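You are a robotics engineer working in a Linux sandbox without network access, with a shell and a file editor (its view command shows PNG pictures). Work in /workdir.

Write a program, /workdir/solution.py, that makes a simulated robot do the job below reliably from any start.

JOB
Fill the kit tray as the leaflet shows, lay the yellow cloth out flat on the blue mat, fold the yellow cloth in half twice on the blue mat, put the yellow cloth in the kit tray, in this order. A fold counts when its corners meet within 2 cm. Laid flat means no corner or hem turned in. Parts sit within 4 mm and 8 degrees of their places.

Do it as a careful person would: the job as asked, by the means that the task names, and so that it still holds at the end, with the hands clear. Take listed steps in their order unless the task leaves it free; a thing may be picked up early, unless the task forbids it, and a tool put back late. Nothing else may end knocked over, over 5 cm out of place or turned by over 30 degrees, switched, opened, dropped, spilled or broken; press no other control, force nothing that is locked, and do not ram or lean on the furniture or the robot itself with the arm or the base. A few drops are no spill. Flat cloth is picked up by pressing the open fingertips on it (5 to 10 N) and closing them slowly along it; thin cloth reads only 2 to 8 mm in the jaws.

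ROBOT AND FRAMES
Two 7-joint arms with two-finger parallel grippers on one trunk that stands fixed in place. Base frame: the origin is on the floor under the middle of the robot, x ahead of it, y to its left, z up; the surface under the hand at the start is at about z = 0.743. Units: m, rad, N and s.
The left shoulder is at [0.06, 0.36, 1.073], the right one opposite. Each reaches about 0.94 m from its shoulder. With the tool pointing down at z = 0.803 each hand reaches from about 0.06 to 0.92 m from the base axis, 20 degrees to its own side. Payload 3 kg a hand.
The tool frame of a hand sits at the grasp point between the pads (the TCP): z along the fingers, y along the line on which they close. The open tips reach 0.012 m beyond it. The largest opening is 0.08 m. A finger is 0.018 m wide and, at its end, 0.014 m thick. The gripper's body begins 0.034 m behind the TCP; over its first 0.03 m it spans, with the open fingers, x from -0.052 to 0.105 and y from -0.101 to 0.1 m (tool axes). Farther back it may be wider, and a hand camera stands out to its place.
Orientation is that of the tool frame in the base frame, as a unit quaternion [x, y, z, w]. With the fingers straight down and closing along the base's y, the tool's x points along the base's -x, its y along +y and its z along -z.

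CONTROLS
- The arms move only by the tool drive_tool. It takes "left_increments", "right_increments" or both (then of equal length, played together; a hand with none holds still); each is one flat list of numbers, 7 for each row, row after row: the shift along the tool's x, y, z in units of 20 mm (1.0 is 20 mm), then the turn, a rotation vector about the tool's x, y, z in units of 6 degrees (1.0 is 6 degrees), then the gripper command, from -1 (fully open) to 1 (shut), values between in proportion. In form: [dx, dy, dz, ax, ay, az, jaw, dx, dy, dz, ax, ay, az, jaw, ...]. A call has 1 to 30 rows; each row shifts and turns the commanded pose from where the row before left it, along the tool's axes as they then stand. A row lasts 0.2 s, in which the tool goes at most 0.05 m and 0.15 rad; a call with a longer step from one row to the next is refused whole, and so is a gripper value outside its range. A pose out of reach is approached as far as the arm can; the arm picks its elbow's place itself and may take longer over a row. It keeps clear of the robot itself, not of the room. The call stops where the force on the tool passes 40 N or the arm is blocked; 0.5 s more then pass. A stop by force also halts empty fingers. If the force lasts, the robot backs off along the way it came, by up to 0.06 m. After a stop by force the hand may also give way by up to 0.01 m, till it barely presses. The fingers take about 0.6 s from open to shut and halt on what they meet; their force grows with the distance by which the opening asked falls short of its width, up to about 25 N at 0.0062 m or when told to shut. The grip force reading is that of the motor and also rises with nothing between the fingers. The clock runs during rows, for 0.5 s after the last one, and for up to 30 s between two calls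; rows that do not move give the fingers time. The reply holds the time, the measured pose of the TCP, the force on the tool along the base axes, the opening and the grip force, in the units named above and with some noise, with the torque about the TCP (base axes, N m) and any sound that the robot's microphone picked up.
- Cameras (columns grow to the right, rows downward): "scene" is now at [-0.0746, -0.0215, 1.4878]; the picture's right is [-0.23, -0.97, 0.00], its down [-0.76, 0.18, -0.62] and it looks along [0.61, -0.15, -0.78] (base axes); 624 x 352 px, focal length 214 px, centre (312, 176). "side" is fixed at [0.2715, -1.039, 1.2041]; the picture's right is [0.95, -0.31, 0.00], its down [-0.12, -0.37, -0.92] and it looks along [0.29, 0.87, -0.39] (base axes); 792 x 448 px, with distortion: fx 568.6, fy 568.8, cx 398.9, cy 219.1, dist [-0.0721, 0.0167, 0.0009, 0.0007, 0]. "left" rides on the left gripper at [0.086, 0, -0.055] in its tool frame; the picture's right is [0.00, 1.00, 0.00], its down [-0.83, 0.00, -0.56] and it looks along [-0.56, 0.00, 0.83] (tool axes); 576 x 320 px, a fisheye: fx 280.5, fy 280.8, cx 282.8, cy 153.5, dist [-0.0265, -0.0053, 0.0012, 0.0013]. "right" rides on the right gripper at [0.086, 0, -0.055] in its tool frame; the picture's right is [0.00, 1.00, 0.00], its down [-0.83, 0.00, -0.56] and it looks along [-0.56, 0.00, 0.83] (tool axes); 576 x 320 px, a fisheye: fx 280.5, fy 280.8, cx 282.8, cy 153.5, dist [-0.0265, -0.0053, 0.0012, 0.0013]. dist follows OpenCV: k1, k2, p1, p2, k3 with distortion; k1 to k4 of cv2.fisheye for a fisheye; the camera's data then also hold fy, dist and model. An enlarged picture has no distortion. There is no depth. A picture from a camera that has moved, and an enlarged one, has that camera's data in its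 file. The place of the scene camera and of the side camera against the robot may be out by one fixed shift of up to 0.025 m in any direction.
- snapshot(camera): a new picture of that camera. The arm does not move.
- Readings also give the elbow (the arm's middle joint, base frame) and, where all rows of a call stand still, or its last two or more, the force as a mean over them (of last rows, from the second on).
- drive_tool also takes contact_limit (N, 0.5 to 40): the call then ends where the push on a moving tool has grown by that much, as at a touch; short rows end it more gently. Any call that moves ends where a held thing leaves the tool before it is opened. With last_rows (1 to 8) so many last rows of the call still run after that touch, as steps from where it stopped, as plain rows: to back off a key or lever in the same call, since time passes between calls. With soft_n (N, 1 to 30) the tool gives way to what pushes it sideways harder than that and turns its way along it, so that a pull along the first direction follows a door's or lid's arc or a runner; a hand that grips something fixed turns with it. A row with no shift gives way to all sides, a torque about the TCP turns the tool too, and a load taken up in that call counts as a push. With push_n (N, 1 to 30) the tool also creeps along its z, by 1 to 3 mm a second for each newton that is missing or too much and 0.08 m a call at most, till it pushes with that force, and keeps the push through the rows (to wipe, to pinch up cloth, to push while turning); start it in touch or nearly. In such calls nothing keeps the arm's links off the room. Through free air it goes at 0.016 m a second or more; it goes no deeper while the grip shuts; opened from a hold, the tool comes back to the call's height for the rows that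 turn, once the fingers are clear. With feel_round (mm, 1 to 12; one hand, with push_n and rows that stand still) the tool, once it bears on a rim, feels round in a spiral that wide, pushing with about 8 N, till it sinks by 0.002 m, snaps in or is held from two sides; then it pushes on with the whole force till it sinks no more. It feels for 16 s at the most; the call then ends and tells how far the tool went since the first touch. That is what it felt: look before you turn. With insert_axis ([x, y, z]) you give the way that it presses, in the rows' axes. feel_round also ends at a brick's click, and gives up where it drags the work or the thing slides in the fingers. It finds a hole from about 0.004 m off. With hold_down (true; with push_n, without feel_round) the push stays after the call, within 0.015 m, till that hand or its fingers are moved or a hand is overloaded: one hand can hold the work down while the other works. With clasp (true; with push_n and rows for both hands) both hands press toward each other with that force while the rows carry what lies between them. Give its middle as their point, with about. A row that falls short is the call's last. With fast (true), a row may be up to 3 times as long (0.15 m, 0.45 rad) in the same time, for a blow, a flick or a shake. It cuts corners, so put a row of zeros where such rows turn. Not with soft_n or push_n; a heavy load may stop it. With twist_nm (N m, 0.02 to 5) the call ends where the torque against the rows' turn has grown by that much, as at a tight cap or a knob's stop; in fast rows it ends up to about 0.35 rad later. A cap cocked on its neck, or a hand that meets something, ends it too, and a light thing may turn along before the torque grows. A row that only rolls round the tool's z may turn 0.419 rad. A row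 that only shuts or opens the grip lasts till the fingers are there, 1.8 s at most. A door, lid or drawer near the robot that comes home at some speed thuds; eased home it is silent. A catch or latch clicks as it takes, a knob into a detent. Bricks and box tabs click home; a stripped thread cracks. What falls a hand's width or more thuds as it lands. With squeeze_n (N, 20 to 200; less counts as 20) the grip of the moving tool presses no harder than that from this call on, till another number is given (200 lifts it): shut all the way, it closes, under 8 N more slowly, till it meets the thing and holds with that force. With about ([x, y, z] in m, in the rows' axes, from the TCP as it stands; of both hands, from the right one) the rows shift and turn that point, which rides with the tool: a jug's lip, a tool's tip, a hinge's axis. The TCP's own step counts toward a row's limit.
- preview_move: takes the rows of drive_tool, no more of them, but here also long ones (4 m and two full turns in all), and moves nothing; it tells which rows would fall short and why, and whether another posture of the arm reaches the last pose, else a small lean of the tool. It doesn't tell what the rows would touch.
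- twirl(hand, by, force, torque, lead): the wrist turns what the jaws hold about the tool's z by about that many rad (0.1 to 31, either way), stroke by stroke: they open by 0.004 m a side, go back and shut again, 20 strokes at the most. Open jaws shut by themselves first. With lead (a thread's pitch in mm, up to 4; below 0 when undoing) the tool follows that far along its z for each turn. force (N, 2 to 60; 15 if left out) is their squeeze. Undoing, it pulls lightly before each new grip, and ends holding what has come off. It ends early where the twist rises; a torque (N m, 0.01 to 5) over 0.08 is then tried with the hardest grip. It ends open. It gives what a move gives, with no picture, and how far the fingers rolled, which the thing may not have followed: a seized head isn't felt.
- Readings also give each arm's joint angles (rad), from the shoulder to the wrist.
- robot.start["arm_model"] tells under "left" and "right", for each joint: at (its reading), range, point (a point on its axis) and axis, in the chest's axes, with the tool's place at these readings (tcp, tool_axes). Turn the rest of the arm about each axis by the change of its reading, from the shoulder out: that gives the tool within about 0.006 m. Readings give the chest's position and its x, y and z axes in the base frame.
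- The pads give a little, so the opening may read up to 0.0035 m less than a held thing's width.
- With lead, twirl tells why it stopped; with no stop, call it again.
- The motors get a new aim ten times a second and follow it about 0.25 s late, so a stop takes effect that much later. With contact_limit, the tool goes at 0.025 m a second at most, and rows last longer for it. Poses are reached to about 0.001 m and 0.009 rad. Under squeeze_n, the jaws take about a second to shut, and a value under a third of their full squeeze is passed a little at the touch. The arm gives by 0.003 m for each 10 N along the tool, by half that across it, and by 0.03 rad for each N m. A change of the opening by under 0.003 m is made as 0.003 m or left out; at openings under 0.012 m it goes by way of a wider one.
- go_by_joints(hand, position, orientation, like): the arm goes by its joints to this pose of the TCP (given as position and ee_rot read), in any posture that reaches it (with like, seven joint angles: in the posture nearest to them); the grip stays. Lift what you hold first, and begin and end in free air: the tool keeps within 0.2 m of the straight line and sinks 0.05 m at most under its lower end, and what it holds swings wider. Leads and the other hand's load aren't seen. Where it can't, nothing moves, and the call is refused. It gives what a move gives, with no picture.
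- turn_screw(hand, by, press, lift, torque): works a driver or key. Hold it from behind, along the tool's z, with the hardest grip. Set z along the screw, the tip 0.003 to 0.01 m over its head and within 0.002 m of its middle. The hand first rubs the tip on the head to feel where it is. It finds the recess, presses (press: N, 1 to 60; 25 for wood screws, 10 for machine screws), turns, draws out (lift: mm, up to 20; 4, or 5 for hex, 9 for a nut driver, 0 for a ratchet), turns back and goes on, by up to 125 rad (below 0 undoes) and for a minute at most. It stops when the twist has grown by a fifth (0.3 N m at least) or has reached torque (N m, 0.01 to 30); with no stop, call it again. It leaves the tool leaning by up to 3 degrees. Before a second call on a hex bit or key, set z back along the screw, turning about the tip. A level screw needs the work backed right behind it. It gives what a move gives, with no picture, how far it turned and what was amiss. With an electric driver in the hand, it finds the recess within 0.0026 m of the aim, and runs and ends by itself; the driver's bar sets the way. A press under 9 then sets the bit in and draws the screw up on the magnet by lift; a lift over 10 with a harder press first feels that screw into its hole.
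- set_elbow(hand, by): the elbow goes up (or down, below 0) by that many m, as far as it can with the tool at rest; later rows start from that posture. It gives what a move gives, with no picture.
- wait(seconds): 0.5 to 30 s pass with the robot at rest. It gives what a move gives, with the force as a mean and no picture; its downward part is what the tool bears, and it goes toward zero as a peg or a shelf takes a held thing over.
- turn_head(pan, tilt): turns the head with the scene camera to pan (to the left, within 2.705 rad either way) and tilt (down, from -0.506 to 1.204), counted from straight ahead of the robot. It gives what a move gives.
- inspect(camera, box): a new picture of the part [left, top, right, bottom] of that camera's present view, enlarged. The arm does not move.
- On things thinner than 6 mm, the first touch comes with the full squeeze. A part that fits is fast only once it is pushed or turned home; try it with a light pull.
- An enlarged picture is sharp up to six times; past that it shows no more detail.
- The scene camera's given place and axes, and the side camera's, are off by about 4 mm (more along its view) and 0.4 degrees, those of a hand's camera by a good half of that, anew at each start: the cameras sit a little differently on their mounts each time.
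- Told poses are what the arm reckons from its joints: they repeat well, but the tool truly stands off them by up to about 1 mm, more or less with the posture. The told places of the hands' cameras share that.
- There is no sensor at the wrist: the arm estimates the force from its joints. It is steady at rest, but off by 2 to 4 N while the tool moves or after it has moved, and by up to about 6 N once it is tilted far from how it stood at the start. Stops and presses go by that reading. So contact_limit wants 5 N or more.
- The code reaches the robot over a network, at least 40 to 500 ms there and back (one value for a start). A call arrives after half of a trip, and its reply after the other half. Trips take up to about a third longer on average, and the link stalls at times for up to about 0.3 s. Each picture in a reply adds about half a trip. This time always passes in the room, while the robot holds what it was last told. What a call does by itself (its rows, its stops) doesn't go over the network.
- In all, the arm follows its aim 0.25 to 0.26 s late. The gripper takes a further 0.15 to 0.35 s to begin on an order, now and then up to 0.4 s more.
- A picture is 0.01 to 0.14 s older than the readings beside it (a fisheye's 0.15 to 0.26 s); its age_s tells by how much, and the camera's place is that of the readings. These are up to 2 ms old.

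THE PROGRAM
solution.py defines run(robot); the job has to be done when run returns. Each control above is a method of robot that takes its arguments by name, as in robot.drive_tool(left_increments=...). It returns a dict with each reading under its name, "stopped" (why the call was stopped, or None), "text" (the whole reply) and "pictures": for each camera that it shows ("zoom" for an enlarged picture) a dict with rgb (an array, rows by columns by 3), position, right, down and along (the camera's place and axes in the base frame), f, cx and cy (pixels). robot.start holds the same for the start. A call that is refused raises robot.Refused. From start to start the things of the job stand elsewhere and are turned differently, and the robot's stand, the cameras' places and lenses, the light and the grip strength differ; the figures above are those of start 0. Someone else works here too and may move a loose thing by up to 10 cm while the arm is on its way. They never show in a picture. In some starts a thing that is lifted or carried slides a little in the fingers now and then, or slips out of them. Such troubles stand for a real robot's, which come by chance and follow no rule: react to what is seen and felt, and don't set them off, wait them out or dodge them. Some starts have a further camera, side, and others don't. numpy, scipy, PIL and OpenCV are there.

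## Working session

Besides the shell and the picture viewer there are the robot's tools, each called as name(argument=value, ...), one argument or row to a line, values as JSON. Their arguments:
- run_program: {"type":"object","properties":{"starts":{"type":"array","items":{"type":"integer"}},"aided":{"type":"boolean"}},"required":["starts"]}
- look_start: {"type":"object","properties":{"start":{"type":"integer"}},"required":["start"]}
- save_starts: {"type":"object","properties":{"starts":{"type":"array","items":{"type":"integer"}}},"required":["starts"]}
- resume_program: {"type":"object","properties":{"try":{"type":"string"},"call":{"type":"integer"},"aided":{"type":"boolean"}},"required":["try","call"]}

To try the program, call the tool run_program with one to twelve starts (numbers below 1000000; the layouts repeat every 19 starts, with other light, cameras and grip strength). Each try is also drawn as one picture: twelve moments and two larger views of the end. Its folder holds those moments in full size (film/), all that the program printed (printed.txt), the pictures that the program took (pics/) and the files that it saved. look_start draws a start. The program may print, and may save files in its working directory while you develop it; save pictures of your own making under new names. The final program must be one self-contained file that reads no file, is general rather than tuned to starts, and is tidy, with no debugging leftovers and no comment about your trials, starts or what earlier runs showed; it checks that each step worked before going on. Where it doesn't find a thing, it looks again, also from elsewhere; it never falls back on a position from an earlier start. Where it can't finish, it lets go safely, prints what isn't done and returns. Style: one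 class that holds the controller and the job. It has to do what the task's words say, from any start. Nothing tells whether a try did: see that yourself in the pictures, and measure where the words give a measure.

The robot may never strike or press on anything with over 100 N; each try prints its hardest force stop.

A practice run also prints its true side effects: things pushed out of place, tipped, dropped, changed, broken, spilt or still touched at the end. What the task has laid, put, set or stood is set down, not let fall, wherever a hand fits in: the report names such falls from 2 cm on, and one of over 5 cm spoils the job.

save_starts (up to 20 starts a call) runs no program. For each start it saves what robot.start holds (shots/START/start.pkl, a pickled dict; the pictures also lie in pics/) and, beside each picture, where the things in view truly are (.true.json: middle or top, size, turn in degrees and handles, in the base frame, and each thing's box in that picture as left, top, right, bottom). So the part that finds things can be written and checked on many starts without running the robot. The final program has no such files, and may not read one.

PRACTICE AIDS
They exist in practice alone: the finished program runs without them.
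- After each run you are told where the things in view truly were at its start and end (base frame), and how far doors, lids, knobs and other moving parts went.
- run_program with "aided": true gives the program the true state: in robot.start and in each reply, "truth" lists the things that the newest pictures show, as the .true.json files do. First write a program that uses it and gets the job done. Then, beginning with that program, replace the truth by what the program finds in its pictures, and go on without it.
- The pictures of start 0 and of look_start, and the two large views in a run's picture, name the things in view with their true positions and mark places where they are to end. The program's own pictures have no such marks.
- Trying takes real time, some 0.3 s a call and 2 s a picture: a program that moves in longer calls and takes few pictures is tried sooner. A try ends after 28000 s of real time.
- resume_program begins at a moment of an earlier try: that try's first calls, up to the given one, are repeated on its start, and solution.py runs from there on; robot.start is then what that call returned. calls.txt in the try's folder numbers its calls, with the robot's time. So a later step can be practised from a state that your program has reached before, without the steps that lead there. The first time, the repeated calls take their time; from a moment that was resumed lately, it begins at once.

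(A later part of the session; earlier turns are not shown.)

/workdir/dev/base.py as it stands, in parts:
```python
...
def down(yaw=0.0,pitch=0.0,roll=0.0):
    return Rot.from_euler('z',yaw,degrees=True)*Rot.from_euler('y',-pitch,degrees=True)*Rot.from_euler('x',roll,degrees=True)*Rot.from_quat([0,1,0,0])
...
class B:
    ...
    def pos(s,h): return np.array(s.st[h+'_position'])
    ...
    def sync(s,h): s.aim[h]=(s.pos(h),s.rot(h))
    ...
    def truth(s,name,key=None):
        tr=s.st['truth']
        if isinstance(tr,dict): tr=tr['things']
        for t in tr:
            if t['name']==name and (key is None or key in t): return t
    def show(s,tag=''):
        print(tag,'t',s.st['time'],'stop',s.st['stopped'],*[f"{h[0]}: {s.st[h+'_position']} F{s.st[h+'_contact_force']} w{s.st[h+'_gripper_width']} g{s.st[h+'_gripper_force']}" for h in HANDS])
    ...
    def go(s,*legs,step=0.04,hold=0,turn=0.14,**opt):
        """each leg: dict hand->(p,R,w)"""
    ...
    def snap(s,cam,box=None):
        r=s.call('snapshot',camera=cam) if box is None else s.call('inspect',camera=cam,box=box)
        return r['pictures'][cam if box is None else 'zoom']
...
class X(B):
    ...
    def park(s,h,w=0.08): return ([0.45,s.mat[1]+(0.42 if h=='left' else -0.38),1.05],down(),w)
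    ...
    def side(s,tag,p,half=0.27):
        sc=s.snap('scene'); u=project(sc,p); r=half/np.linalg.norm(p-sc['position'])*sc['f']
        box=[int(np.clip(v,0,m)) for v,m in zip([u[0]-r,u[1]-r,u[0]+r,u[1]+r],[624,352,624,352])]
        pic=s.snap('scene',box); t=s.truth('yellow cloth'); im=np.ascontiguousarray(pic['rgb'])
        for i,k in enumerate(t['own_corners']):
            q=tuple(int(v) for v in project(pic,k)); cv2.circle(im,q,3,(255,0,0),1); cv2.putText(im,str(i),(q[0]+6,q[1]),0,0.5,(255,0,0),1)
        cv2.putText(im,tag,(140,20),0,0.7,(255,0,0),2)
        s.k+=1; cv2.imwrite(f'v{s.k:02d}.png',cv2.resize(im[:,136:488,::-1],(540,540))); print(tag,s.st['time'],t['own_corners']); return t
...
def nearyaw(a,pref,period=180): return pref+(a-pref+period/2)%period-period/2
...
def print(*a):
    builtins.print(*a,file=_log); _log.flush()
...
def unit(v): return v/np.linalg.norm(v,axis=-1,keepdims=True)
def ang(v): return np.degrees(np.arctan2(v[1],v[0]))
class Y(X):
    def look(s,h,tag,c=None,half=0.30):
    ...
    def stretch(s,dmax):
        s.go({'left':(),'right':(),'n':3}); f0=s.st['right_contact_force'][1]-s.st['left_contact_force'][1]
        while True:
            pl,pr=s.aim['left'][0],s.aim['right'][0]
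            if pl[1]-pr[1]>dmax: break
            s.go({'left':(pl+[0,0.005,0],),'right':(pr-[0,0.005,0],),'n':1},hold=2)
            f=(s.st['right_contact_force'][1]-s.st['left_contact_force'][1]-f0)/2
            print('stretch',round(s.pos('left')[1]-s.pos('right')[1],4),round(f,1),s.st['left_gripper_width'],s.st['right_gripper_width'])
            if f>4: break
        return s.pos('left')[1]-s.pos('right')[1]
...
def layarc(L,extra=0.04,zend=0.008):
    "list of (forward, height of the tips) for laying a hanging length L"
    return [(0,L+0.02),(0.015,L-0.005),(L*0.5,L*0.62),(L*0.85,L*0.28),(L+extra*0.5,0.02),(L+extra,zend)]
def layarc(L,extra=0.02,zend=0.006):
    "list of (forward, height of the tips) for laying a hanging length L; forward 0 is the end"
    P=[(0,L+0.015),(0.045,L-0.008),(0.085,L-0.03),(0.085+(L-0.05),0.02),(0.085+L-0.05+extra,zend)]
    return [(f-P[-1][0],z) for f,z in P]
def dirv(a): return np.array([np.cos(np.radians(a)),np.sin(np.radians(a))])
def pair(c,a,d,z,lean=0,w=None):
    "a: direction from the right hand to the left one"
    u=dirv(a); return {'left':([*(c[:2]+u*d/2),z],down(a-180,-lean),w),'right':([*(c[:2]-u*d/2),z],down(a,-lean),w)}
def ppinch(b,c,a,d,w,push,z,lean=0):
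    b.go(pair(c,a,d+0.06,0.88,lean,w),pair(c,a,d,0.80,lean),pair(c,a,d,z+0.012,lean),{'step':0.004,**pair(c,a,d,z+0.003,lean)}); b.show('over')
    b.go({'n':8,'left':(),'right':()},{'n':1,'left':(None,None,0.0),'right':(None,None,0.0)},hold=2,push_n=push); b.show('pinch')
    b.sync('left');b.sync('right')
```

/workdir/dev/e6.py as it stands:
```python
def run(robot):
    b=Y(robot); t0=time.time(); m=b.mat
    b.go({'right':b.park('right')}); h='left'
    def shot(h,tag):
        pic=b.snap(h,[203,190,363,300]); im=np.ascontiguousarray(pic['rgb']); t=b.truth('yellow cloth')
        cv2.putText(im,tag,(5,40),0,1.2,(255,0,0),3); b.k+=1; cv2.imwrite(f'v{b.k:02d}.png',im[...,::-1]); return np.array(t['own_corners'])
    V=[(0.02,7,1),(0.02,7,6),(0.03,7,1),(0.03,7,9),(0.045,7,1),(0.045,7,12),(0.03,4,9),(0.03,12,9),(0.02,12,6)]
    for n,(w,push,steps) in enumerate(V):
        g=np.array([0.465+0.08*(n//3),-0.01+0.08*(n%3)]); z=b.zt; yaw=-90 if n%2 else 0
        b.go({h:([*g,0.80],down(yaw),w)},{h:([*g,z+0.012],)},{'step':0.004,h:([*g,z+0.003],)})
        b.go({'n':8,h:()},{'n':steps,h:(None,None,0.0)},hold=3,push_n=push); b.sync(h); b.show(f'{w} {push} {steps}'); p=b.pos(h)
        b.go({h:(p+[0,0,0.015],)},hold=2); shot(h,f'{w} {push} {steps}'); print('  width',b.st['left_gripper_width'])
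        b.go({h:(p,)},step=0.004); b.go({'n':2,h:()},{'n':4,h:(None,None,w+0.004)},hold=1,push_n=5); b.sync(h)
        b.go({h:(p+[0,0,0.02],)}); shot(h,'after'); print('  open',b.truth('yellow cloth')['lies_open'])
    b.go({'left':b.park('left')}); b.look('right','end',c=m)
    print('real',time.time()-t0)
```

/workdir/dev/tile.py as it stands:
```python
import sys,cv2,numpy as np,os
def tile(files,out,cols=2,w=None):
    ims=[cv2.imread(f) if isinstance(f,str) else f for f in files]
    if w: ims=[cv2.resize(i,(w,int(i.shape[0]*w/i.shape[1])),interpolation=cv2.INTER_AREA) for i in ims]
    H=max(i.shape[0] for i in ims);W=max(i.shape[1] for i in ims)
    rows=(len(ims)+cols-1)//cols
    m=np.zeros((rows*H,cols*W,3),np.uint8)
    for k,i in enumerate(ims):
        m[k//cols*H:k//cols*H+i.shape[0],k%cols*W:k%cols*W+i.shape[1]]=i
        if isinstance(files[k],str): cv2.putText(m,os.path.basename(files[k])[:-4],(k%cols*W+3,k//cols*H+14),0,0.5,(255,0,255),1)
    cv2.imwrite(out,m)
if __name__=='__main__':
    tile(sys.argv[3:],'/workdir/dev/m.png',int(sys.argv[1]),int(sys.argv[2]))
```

```bash
cd /workdir; d=runs/$(ls runs | tail -1); echo $d; cut -c1-190 $d/log.txt; python3 dev/tile.py 4 450 $d/v*.png
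```

```text
runs/010_start9
over t 213.2 stop None l: [0.5481, 0.1887, 0.7589] F[0.8, 1.1, 0.4] w0.04 g0.1 r: [0.5475, -0.0557, 0.7588] F[1.0, -1.5, -0.1] w0.0382 g0.1
pinch t 221.2 stop None l: [0.5484, 0.1885, 0.7566] F[1.0, 0.8, 7.9] w0.0022 g2.6 r: [0.5481, -0.0549, 0.7567] F[-0.5, -0.1, 7.3] w0.0022 g7.4
hang 227.2 [[0.746, 0.053, 0.769], [0.746, 0.057, 0.774], [0.525, 0.246, 0.773], [0.531, 0.232, 0.771]]
laid t 233.5 stop None l: [0.4275, 0.0841, 0.7587] F[-0.2, 2.3, -0.1] w0.002 g26.2 r: [0.6153, -0.0748, 0.7573] F[-0.8, -1.7, 0.9] w0.0022 g7.4
fold1 247.4 [[0.704, -0.016, 0.752], [0.703, -0.009, 0.746], [0.498, 0.2, 0.747], [0.505, 0.189, 0.744]] 0.5 0.759
0.007071067811865476 0.013038404810405309
146.22357177734375 297.01544189453125 44.39617919921875
over t 252.3 stop None l: [0.5763, 0.179, 0.9122] F[0.3, 1.3, 1.8] w0.047 g0.0 r: [0.496, -0.0126, 0.927] F[1.3, -1.2, -0.5] w0.0362 g0.0
pinch t 256.2 stop None l: [0.5805, 0.1852, 0.8877] F[-0.1, 1.0, 1.0] w0.0 g20.5 r: [0.4838, -0.0216, 0.8877] F[2.0, -1.8, -0.6] w0.0 g19.0
STOP stopped in row 2 (left hand): the arm was blocked (arm near the other arm); the commanded pose is now the measured one
hang 257.4 [[0.704, -0.016, 0.752], [0.703, -0.009, 0.746], [0.498, 0.2, 0.747], [0.505, 0.189, 0.744]]
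hang t 257.4 stop None l: [0.5804, 0.1835, 0.8887] F[0.0, -0.2, 0.4] w0.0 g20.1 r: [0.4844, -0.0212, 0.8888] F[1.3, -1.5, -0.4] w0.0 g18.8
STOP stopped in row 2 (left hand): the arm was blocked (arm near the other arm); the commanded pose is now the measured one
laid t 260.0 stop stopped in row 2 (left hand): the arm was blocked (arm near the other arm); the commanded pose is now the measured one l: [0.5807, 0.1839, 0.8883] F[-0.1, 2.3, -0.4] w0.0 g
fold2 267.7 [[0.704, -0.016, 0.752], [0.703, -0.009, 0.746], [0.498, 0.2, 0.747], [0.505, 0.189, 0.744]] 0.5 0.759
[[0.    0.007 0.298 0.286]
 [0.007 0.    0.293 0.28 ]
 [0.298 0.293 0.    0.013]
 [0.286 0.28  0.013 0.   ]]
real 81.8720338344574
```

View /workdir/dev/m.png

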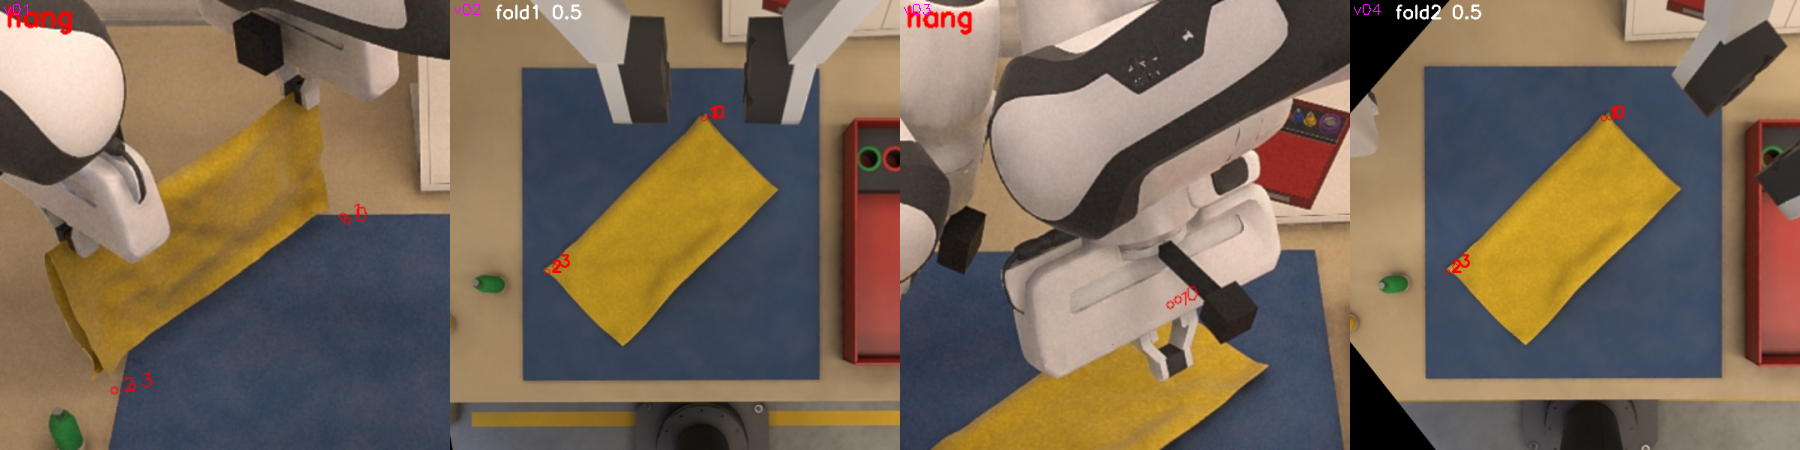

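```bash
cd /workdir; sed -i 's/down(a-180,-lean)/down(a-180,lean)/; s/down(a,-lean)/down(a,lean)/' dev/base.py; cat runs/010_start9/calls.txt | tail -14 | head -4; cat > dev/e9.py <<'E'
def run(robot):
    b=Y(robot); t0=time.time(); m=b.mat
    for a in (90,60,45):
      for lean in (0,12,20,28):
        b.go(pair(m,a,0.3,0.9,lean))
        b.go(pair(m,a,0.06,0.9,lean),step=0.01,hold=2)
        print(a,lean,round(np.linalg.norm(b.pos('left')-b.pos('right')),3),b.pos('left'),b.pos('right'),b.st['stopped'])
        b.sync('left');b.sync('right')
    b.go(pair(m,90,0.3,0.9,0),{'left':b.park('left')})
    t,P=b.look('right','fold1',c=m)
    (cx,cy),(s1,s2),th=cv2.minAreaRect((P*1000).astype(np.float32)); print(s1,s2,th)
    a=nearyaw(th if s1<s2 else th+90,90); c=np.array([cx,cy])/1000; d=min(s1,s2)/1000-0.036; lean=22
    b.go(pair(c,a,0.35,0.95,lean))
    ppinch(b,c,a,d,0.04,8,0.7595,lean); L=0.137
    a1=90; f=dirv(180); e=m[:2]+[-0.06,0.0]; arc=layarc(L)
    b.go(pair(c,a,d,0.92,lean),pair(e+f*arc[0][0],a1,d,0.92,lean),hold=3,step=0.02); b.side('hang',np.array([*(e+f*arc[0][0]),0.85]),0.2); b.show('hang')
    b.go(*[pair(e+f*s,a1,d,0.7595+z,lean) for s,z in arc],step=0.02); b.show('laid')
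    b.go(pair(e,a1,d,0.7655,lean,w=0.02),pair(e+f*0.035,a1,d,0.7655,lean),pair(e+f*0.035,a1,d+0.06,0.88,lean),{'left':b.park('left')},step=0.02)
    t,P=b.look('right','fold2',c=m); k=np.array(t['own_corners'])[:,:2]; print(np.round(np.linalg.norm(k[:,None]-k[None],axis=2),3))
    print('real',time.time()-t0)
E
cat dev/base.py dev/e9.py > solution.py
```

```text
85 240.8 s drive_tool
86 242.5 s drive_tool
87 247.4 s drive_tool
88 247.8 s inspect
```

resume_program(
  try="010_start9",
  call=88,
  aided=true,
)

```text
start 9: the program ran to its end; ended at 359 s after 37 calls; force stops 0; side effects: none; picture: runs/011_start9/film.png
truly, at the start (base frame, m): green service fuse middle [0.479, 0.261, 0.765], turned -166.0 degrees; red service fuse middle [0.541, 0.485, 0.765], turned -65.0 degrees; blue service fuse middle [0.476, 0.374, 0.765], turned -56.0 degrees; yellow service fuse middle [0.426, 0.331, 0.765], turned 90.0 degrees; purple tape roll middle [0.379, 0.45, 0.749], turned 112.0 degrees; yellow cloth middle [0.679, 0.313, 0.76], its own corners [[0.693, 0.427, 0.741], [0.664, 0.343, 0.741], [0.627, 0.194, 0.744], [0.613, 0.242, 0.741]], 22% lying open; blue mat top [0.56, 0.03, 0.743], turned -90.0 degrees; kit tray top [0.49, -0.315, 0.744], turned -90.0 degrees; kit tray middle [0.53, -0.315, 0.76], turned -90.0 degrees
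truly, at the end (base frame, m): green service fuse middle [0.479, 0.261, 0.765], turned -166.0 degrees; red service fuse middle [0.541, 0.485, 0.765], turned -65.0 degrees; blue service fuse middle [0.476, 0.374, 0.765], turned -56.0 degrees; yellow service fuse middle [0.426, 0.331, 0.765], turned 90.0 degrees; purple tape roll middle [0.379, 0.45, 0.749], turned 112.0 degrees; yellow cloth middle [0.556, -0.009, 0.754], its own corners [[0.648, -0.098, 0.751], [0.618, 0.081, 0.744], [0.617, 0.078, 0.745], [0.589, -0.014, 0.746]], 32% lying open; blue mat top [0.56, 0.03, 0.743], turned -90.0 degrees; kit tray top [0.49, -0.315, 0.744], turned -90.0 degrees
```

```bash
cd /workdir; d=runs/$(ls runs | tail -1); echo $d; grep -v STOP $d/log.txt| cut -c1-170 ; python3 dev/tile.py 4 450 $d/v*.png
```

```text
runs/011_start9
90 0 0.127 [0.5626 0.0945 0.9007] [ 0.5603 -0.0326  0.9002] stopped in row 10 (left hand): the arm was blocked (arm near the other arm); the commanded pose is now the mea
90 12 0.079 [0.5635 0.0695 0.8983] [ 0.5635 -0.0091  0.8993] None
90 20 0.065 [0.5609 0.0622 0.9009] [ 0.5607 -0.0023  0.8998] None
90 28 0.051 [0.5581 0.0553 0.9   ] [0.5592 0.0042 0.9008] None
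60 0 0.117 [0.5902 0.0785 0.9014] [ 0.5246 -0.0186  0.9002] stopped in row 10 (left hand): the arm was blocked (arm near the other arm); the commanded pose is now the mea
60 12 0.079 [0.582  0.0662 0.8994] [ 0.5434 -0.0024  0.8993] None
60 20 0.065 [0.5771 0.0584 0.8998] [0.5444 0.0025 0.9004] None
60 28 0.051 [0.5717 0.0518 0.9006] [0.5463 0.0071 0.9005] None
45 0 0.109 [0.596  0.0641 0.8998] [ 0.5161 -0.0102  0.9002] None
45 12 0.079 [0.5899 0.0604 0.9007] [0.5343 0.0046 0.8995] None
45 20 0.064 [0.5831 0.0536 0.8992] [0.5376 0.0083 0.8995] None
45 28 0.051 [0.5772 0.0464 0.9006] [0.5415 0.0101 0.9013] None
fold1 322.8 [[0.704, -0.016, 0.752], [0.703, -0.009, 0.746], [0.498, 0.2, 0.747], [0.505, 0.189, 0.744]] 0.5 0.759
146.24278259277344 297.3056945800781 44.291378021240234
over t 331.0 stop None l: [0.5869, 0.0802, 0.7634] F[-0.8, 0.2, 0.4] w0.04 g0.2 r: [0.5107, 0.0084, 0.7637] F[-1.8, -1.1, 1.9] w0.0403 g0.1
pinch t 335.4 stop None l: [0.5852, 0.0781, 0.7592] F[-1.2, 0.5, 8.3] w0.002 g25.9 r: [0.5133, 0.0113, 0.7589] F[-1.5, -2.7, 6.3] w0.0055 g17.0
hang 340.8 [[0.644, -0.099, 0.751], [0.698, 0.09, 0.768], [0.69, 0.09, 0.768], [0.633, 0.007, 0.744]]
hang t 340.8 stop None l: [0.6911, 0.082, 0.9162] F[-0.8, -3.6, 1.8] w0.002 g26.1 r: [0.6926, -0.0237, 0.9147] F[-0.3, 2.4, 0.2] w0.002 g8.8
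laid t 346.3 stop None l: [0.4993, 0.083, 0.7625] F[-1.1, -6.8, 1.9] w0.002 g26.2 r: [0.5014, -0.0237, 0.7633] F[2.1, 5.7, 5.6] w0.002 g9.0
fold2 358.5 [[0.648, -0.098, 0.751], [0.618, 0.081, 0.744], [0.617, 0.078, 0.745], [0.589, -0.014, 0.746]] 0.32 0.791
[[0.    0.181 0.179 0.103]
 [0.181 0.    0.003 0.099]
 [0.179 0.003 0.    0.096]
 [0.103 0.099 0.096 0.   ]]
real 103.44060015678406
```

View /workdir/dev/m.png

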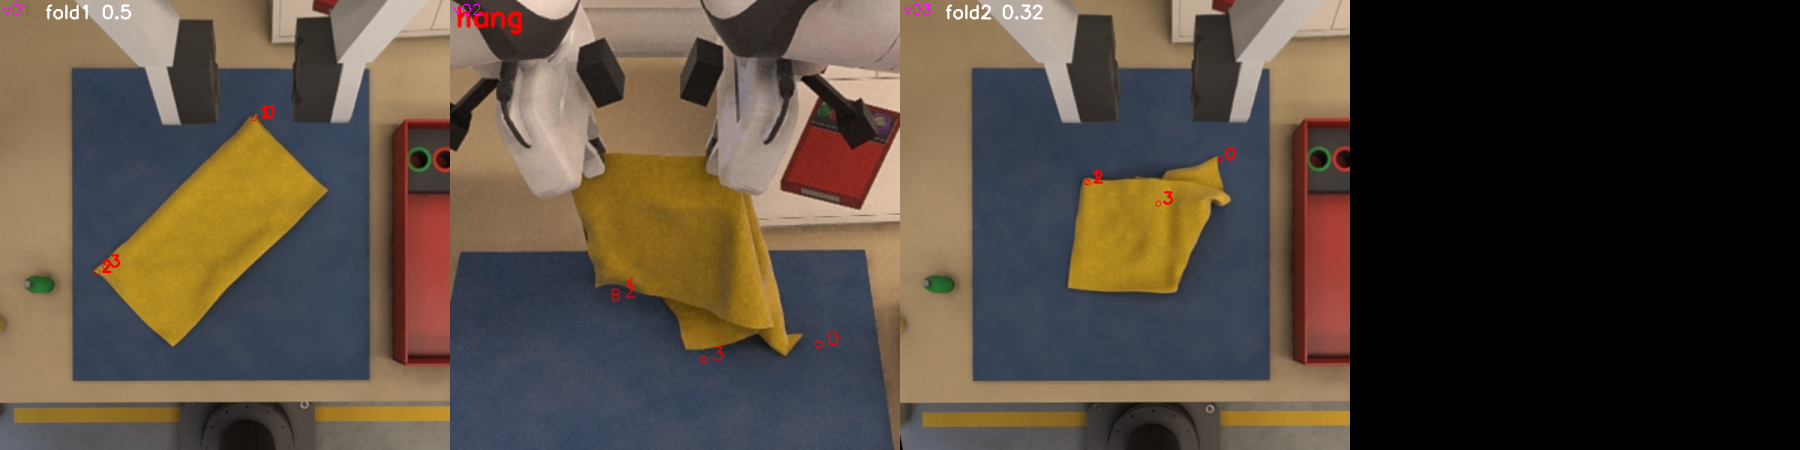

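```bash
cd /workdir; cat > dev/e10.py <<'E'
def run(robot):
    b=Y(robot); t0=time.time(); m=b.mat
    b.go({'right':b.park('right')}); h='left'
    def shot(h,tag):
        pic=b.snap(h,[203,180,363,300]); im=np.ascontiguousarray(pic['rgb']); t=b.truth('yellow cloth')
        cv2.putText(im,tag,(5,40),0,1.2,(255,0,0),3); b.k+=1; cv2.imwrite(f'v{b.k:02d}.png',im[...,::-1]); return np.array(t['own_corners'])
    for (f,w,push) in V:
        k=np.array(b.truth('yellow cloth')['own_corners'])[:,:2]; e=k[1]+(k[2]-k[1])*f; u=unit(k[2]-k[1]); n=np.array([-u[1],u[0]])
        g=e+n*0.018; z=0.7575; yaw=ang(n)-360*(ang(n)>0)
        b.go({h:([*g,0.82],down(yaw),w)},{h:([*g,z+0.012],)},{'step':0.004,h:([*g,z+0.002],)})
        b.go({'n':8,h:()},push_n=push);b.sync(h);b.show('down')
        b.go({'n':1,h:(None,None,0.02)},hold=1,push_n=push); b.sync(h); shot(h,f'{w} {push}')
        b.go({'n':1,h:(None,None,0.0)},hold=3,push_n=push); b.sync(h); b.show(f'{w} {push}'); p=b.pos(h); shot(h,'shut')
        b.go({h:(p+[0,0,0.04],)},hold=2); k=shot(h,'lift'); print('  width',b.st['left_gripper_width'],k.tolist())
        b.go({h:(p+[0,0,0.002],)},step=0.006); b.go({'n':4,h:()},{'n':1,h:(None,None,w)},hold=1,push_n=push); b.sync(h)
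        b.go({h:(p+[0,0,0.02],)}); shot(h,'after')
    print('real',time.time()-t0)
V=[(0.2,0.04,20),(0.8,0.06,8),(0.5,0.06,20),(0.2,0.08,8),(0.8,0.04,8)]
E
cat dev/base.py dev/e10.py > solution.py
```

```text
(no output)
```

resume_program(
  try="010_start9",
  call=88,
  aided=true,
)

```text
start 9: the program ran to its end; ended at 368 s after 61 calls; force stops 0; side effects: none; picture: runs/012_start9/film.png
truly, at the start (base frame, m): green service fuse middle [0.479, 0.261, 0.765], turned -166.0 degrees; red service fuse middle [0.541, 0.485, 0.765], turned -65.0 degrees; blue service fuse middle [0.476, 0.374, 0.765], turned -56.0 degrees; yellow service fuse middle [0.426, 0.331, 0.765], turned 90.0 degrees; purple tape roll middle [0.379, 0.45, 0.749], turned 112.0 degrees; yellow cloth middle [0.679, 0.313, 0.76], its own corners [[0.693, 0.427, 0.741], [0.664, 0.343, 0.741], [0.627, 0.194, 0.744], [0.613, 0.242, 0.741]], 22% lying open; blue mat top [0.56, 0.03, 0.743], turned -90.0 degrees; kit tray top [0.49, -0.315, 0.744], turned -90.0 degrees; kit tray middle [0.53, -0.315, 0.76], turned -90.0 degrees
truly, at the end (base frame, m): green service fuse middle [0.479, 0.261, 0.765], turned -166.0 degrees; red service fuse middle [0.541, 0.485, 0.765], turned -65.0 degrees; blue service fuse middle [0.476, 0.374, 0.765], turned -56.0 degrees; yellow service fuse middle [0.426, 0.331, 0.765], turned 90.0 degrees; purple tape roll middle [0.379, 0.45, 0.749], turned 112.0 degrees; yellow cloth middle [0.577, 0.046, 0.748], its own corners [[0.702, 0.015, 0.752], [0.689, 0.036, 0.744], [0.545, 0.183, 0.755], [0.549, 0.189, 0.744]], 45% lying open; blue mat top [0.56, 0.03, 0.743], turned -90.0 degrees; kit tray top [0.49, -0.315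, 0.744], turned -90.0 degrees; kit tray middle [0.53, -0.315, 0.76], turned -90.0 degrees
```

```bash
cd /workdir; d=runs/$(ls runs | tail -1); echo $d; cut -c1-130 $d/log.txt ; python3 dev/tile.py 8 240 $d/v*.png
```

```text
runs/012_start9
down t 258.6 stop None l: [0.6527, 0.02, 0.7571] F[-2.1, 3.3, 19.4] w0.039 g0.8 r: [0.4502, -0.3503, 1.0491] F[-0.2, -3.2, -0.2] w
STOP stopped in row 2 (left hand): the held thing left the tool; the commanded pose is now the measured one
0.04 20 t 263.5 stop None l: [0.6543, 0.0186, 0.7569] F[-5.0, 3.0, 19.9] w0.0022 g15.2 r: [0.4501, -0.3503, 1.0491] F[-0.1, -3.3, 
  width 0.0022 [[0.71, -0.02, 0.752], [0.687, 0.017, 0.744], [0.525, 0.195, 0.746], [0.52, 0.186, 0.744]]
down t 279.1 stop None l: [0.5411, 0.1457, 0.7573] F[-2.2, 3.4, 8.1] w0.0602 g0.1 r: [0.4506, -0.3505, 1.0488] F[0.4, -1.6, -0.8] 
0.06 8 t 284.9 stop None l: [0.5411, 0.1457, 0.7573] F[-1.3, 1.3, 8.2] w0.003 g12.1 r: [0.4506, -0.3505, 1.0488] F[0.4, -1.6, -0.8
  width 0.003 [[0.705, 0.0, 0.748], [0.705, 0.005, 0.747], [0.537, 0.176, 0.765], [0.53, 0.163, 0.76]]
down t 300.6 stop None l: [0.5997, 0.0847, 0.7569] F[-2.2, 0.9, 19.2] w0.0602 g0.4 r: [0.4504, -0.3505, 1.0489] F[0.3, -1.0, -0.2]
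STOP stopped in row 1 (left hand): the held thing left the tool; the commanded pose is now the measured one
0.06 20 t 310.2 stop None l: [0.6027, 0.0834, 0.7569] F[-2.0, 1.4, 20.0] w0.004 g5.3 r: [0.4503, -0.3505, 1.049] F[0.1, -0.8, 0.0]
  width 0.0035 [[0.71, 0.007, 0.75], [0.699, 0.037, 0.744], [0.568, 0.181, 0.747], [0.562, 0.176, 0.744]]
down t 326.0 stop None l: [0.6585, 0.0301, 0.757] F[-1.8, 0.2, 9.4] w0.08 g0.0 r: [0.4504, -0.3502, 1.0487] F[-0.3, -0.3, -0.3] w0
0.08 8 t 331.7 stop None l: [0.6593, 0.03, 0.757] F[-0.4, 1.1, 7.8] w0.0123 g26.5 r: [0.4505, -0.3502, 1.0486] F[-0.3, -0.2, 0.0] 
  width 0.0053 [[0.687, 0.026, 0.753], [0.673, 0.042, 0.754], [0.562, 0.181, 0.748], [0.563, 0.174, 0.744]]
down t 348.0 stop None l: [0.5651, 0.1438, 0.7571] F[-0.1, 1.7, 6.5] w0.0395 g0.2 r: [0.4507, -0.3503, 1.0486] F[0.8, -0.5, -0.8] 
0.04 8 t 357.9 stop None l: [0.5652, 0.1438, 0.7571] F[0.7, 1.6, 6.8] w0.0022 g10.0 r: [0.4507, -0.3503, 1.0486] F[0.6, -0.6, -0.7
  width 0.0022 [[0.702, 0.015, 0.752], [0.689, 0.036, 0.744], [0.568, 0.166, 0.757], [0.552, 0.182, 0.744]]
real 249.32667875289917
```

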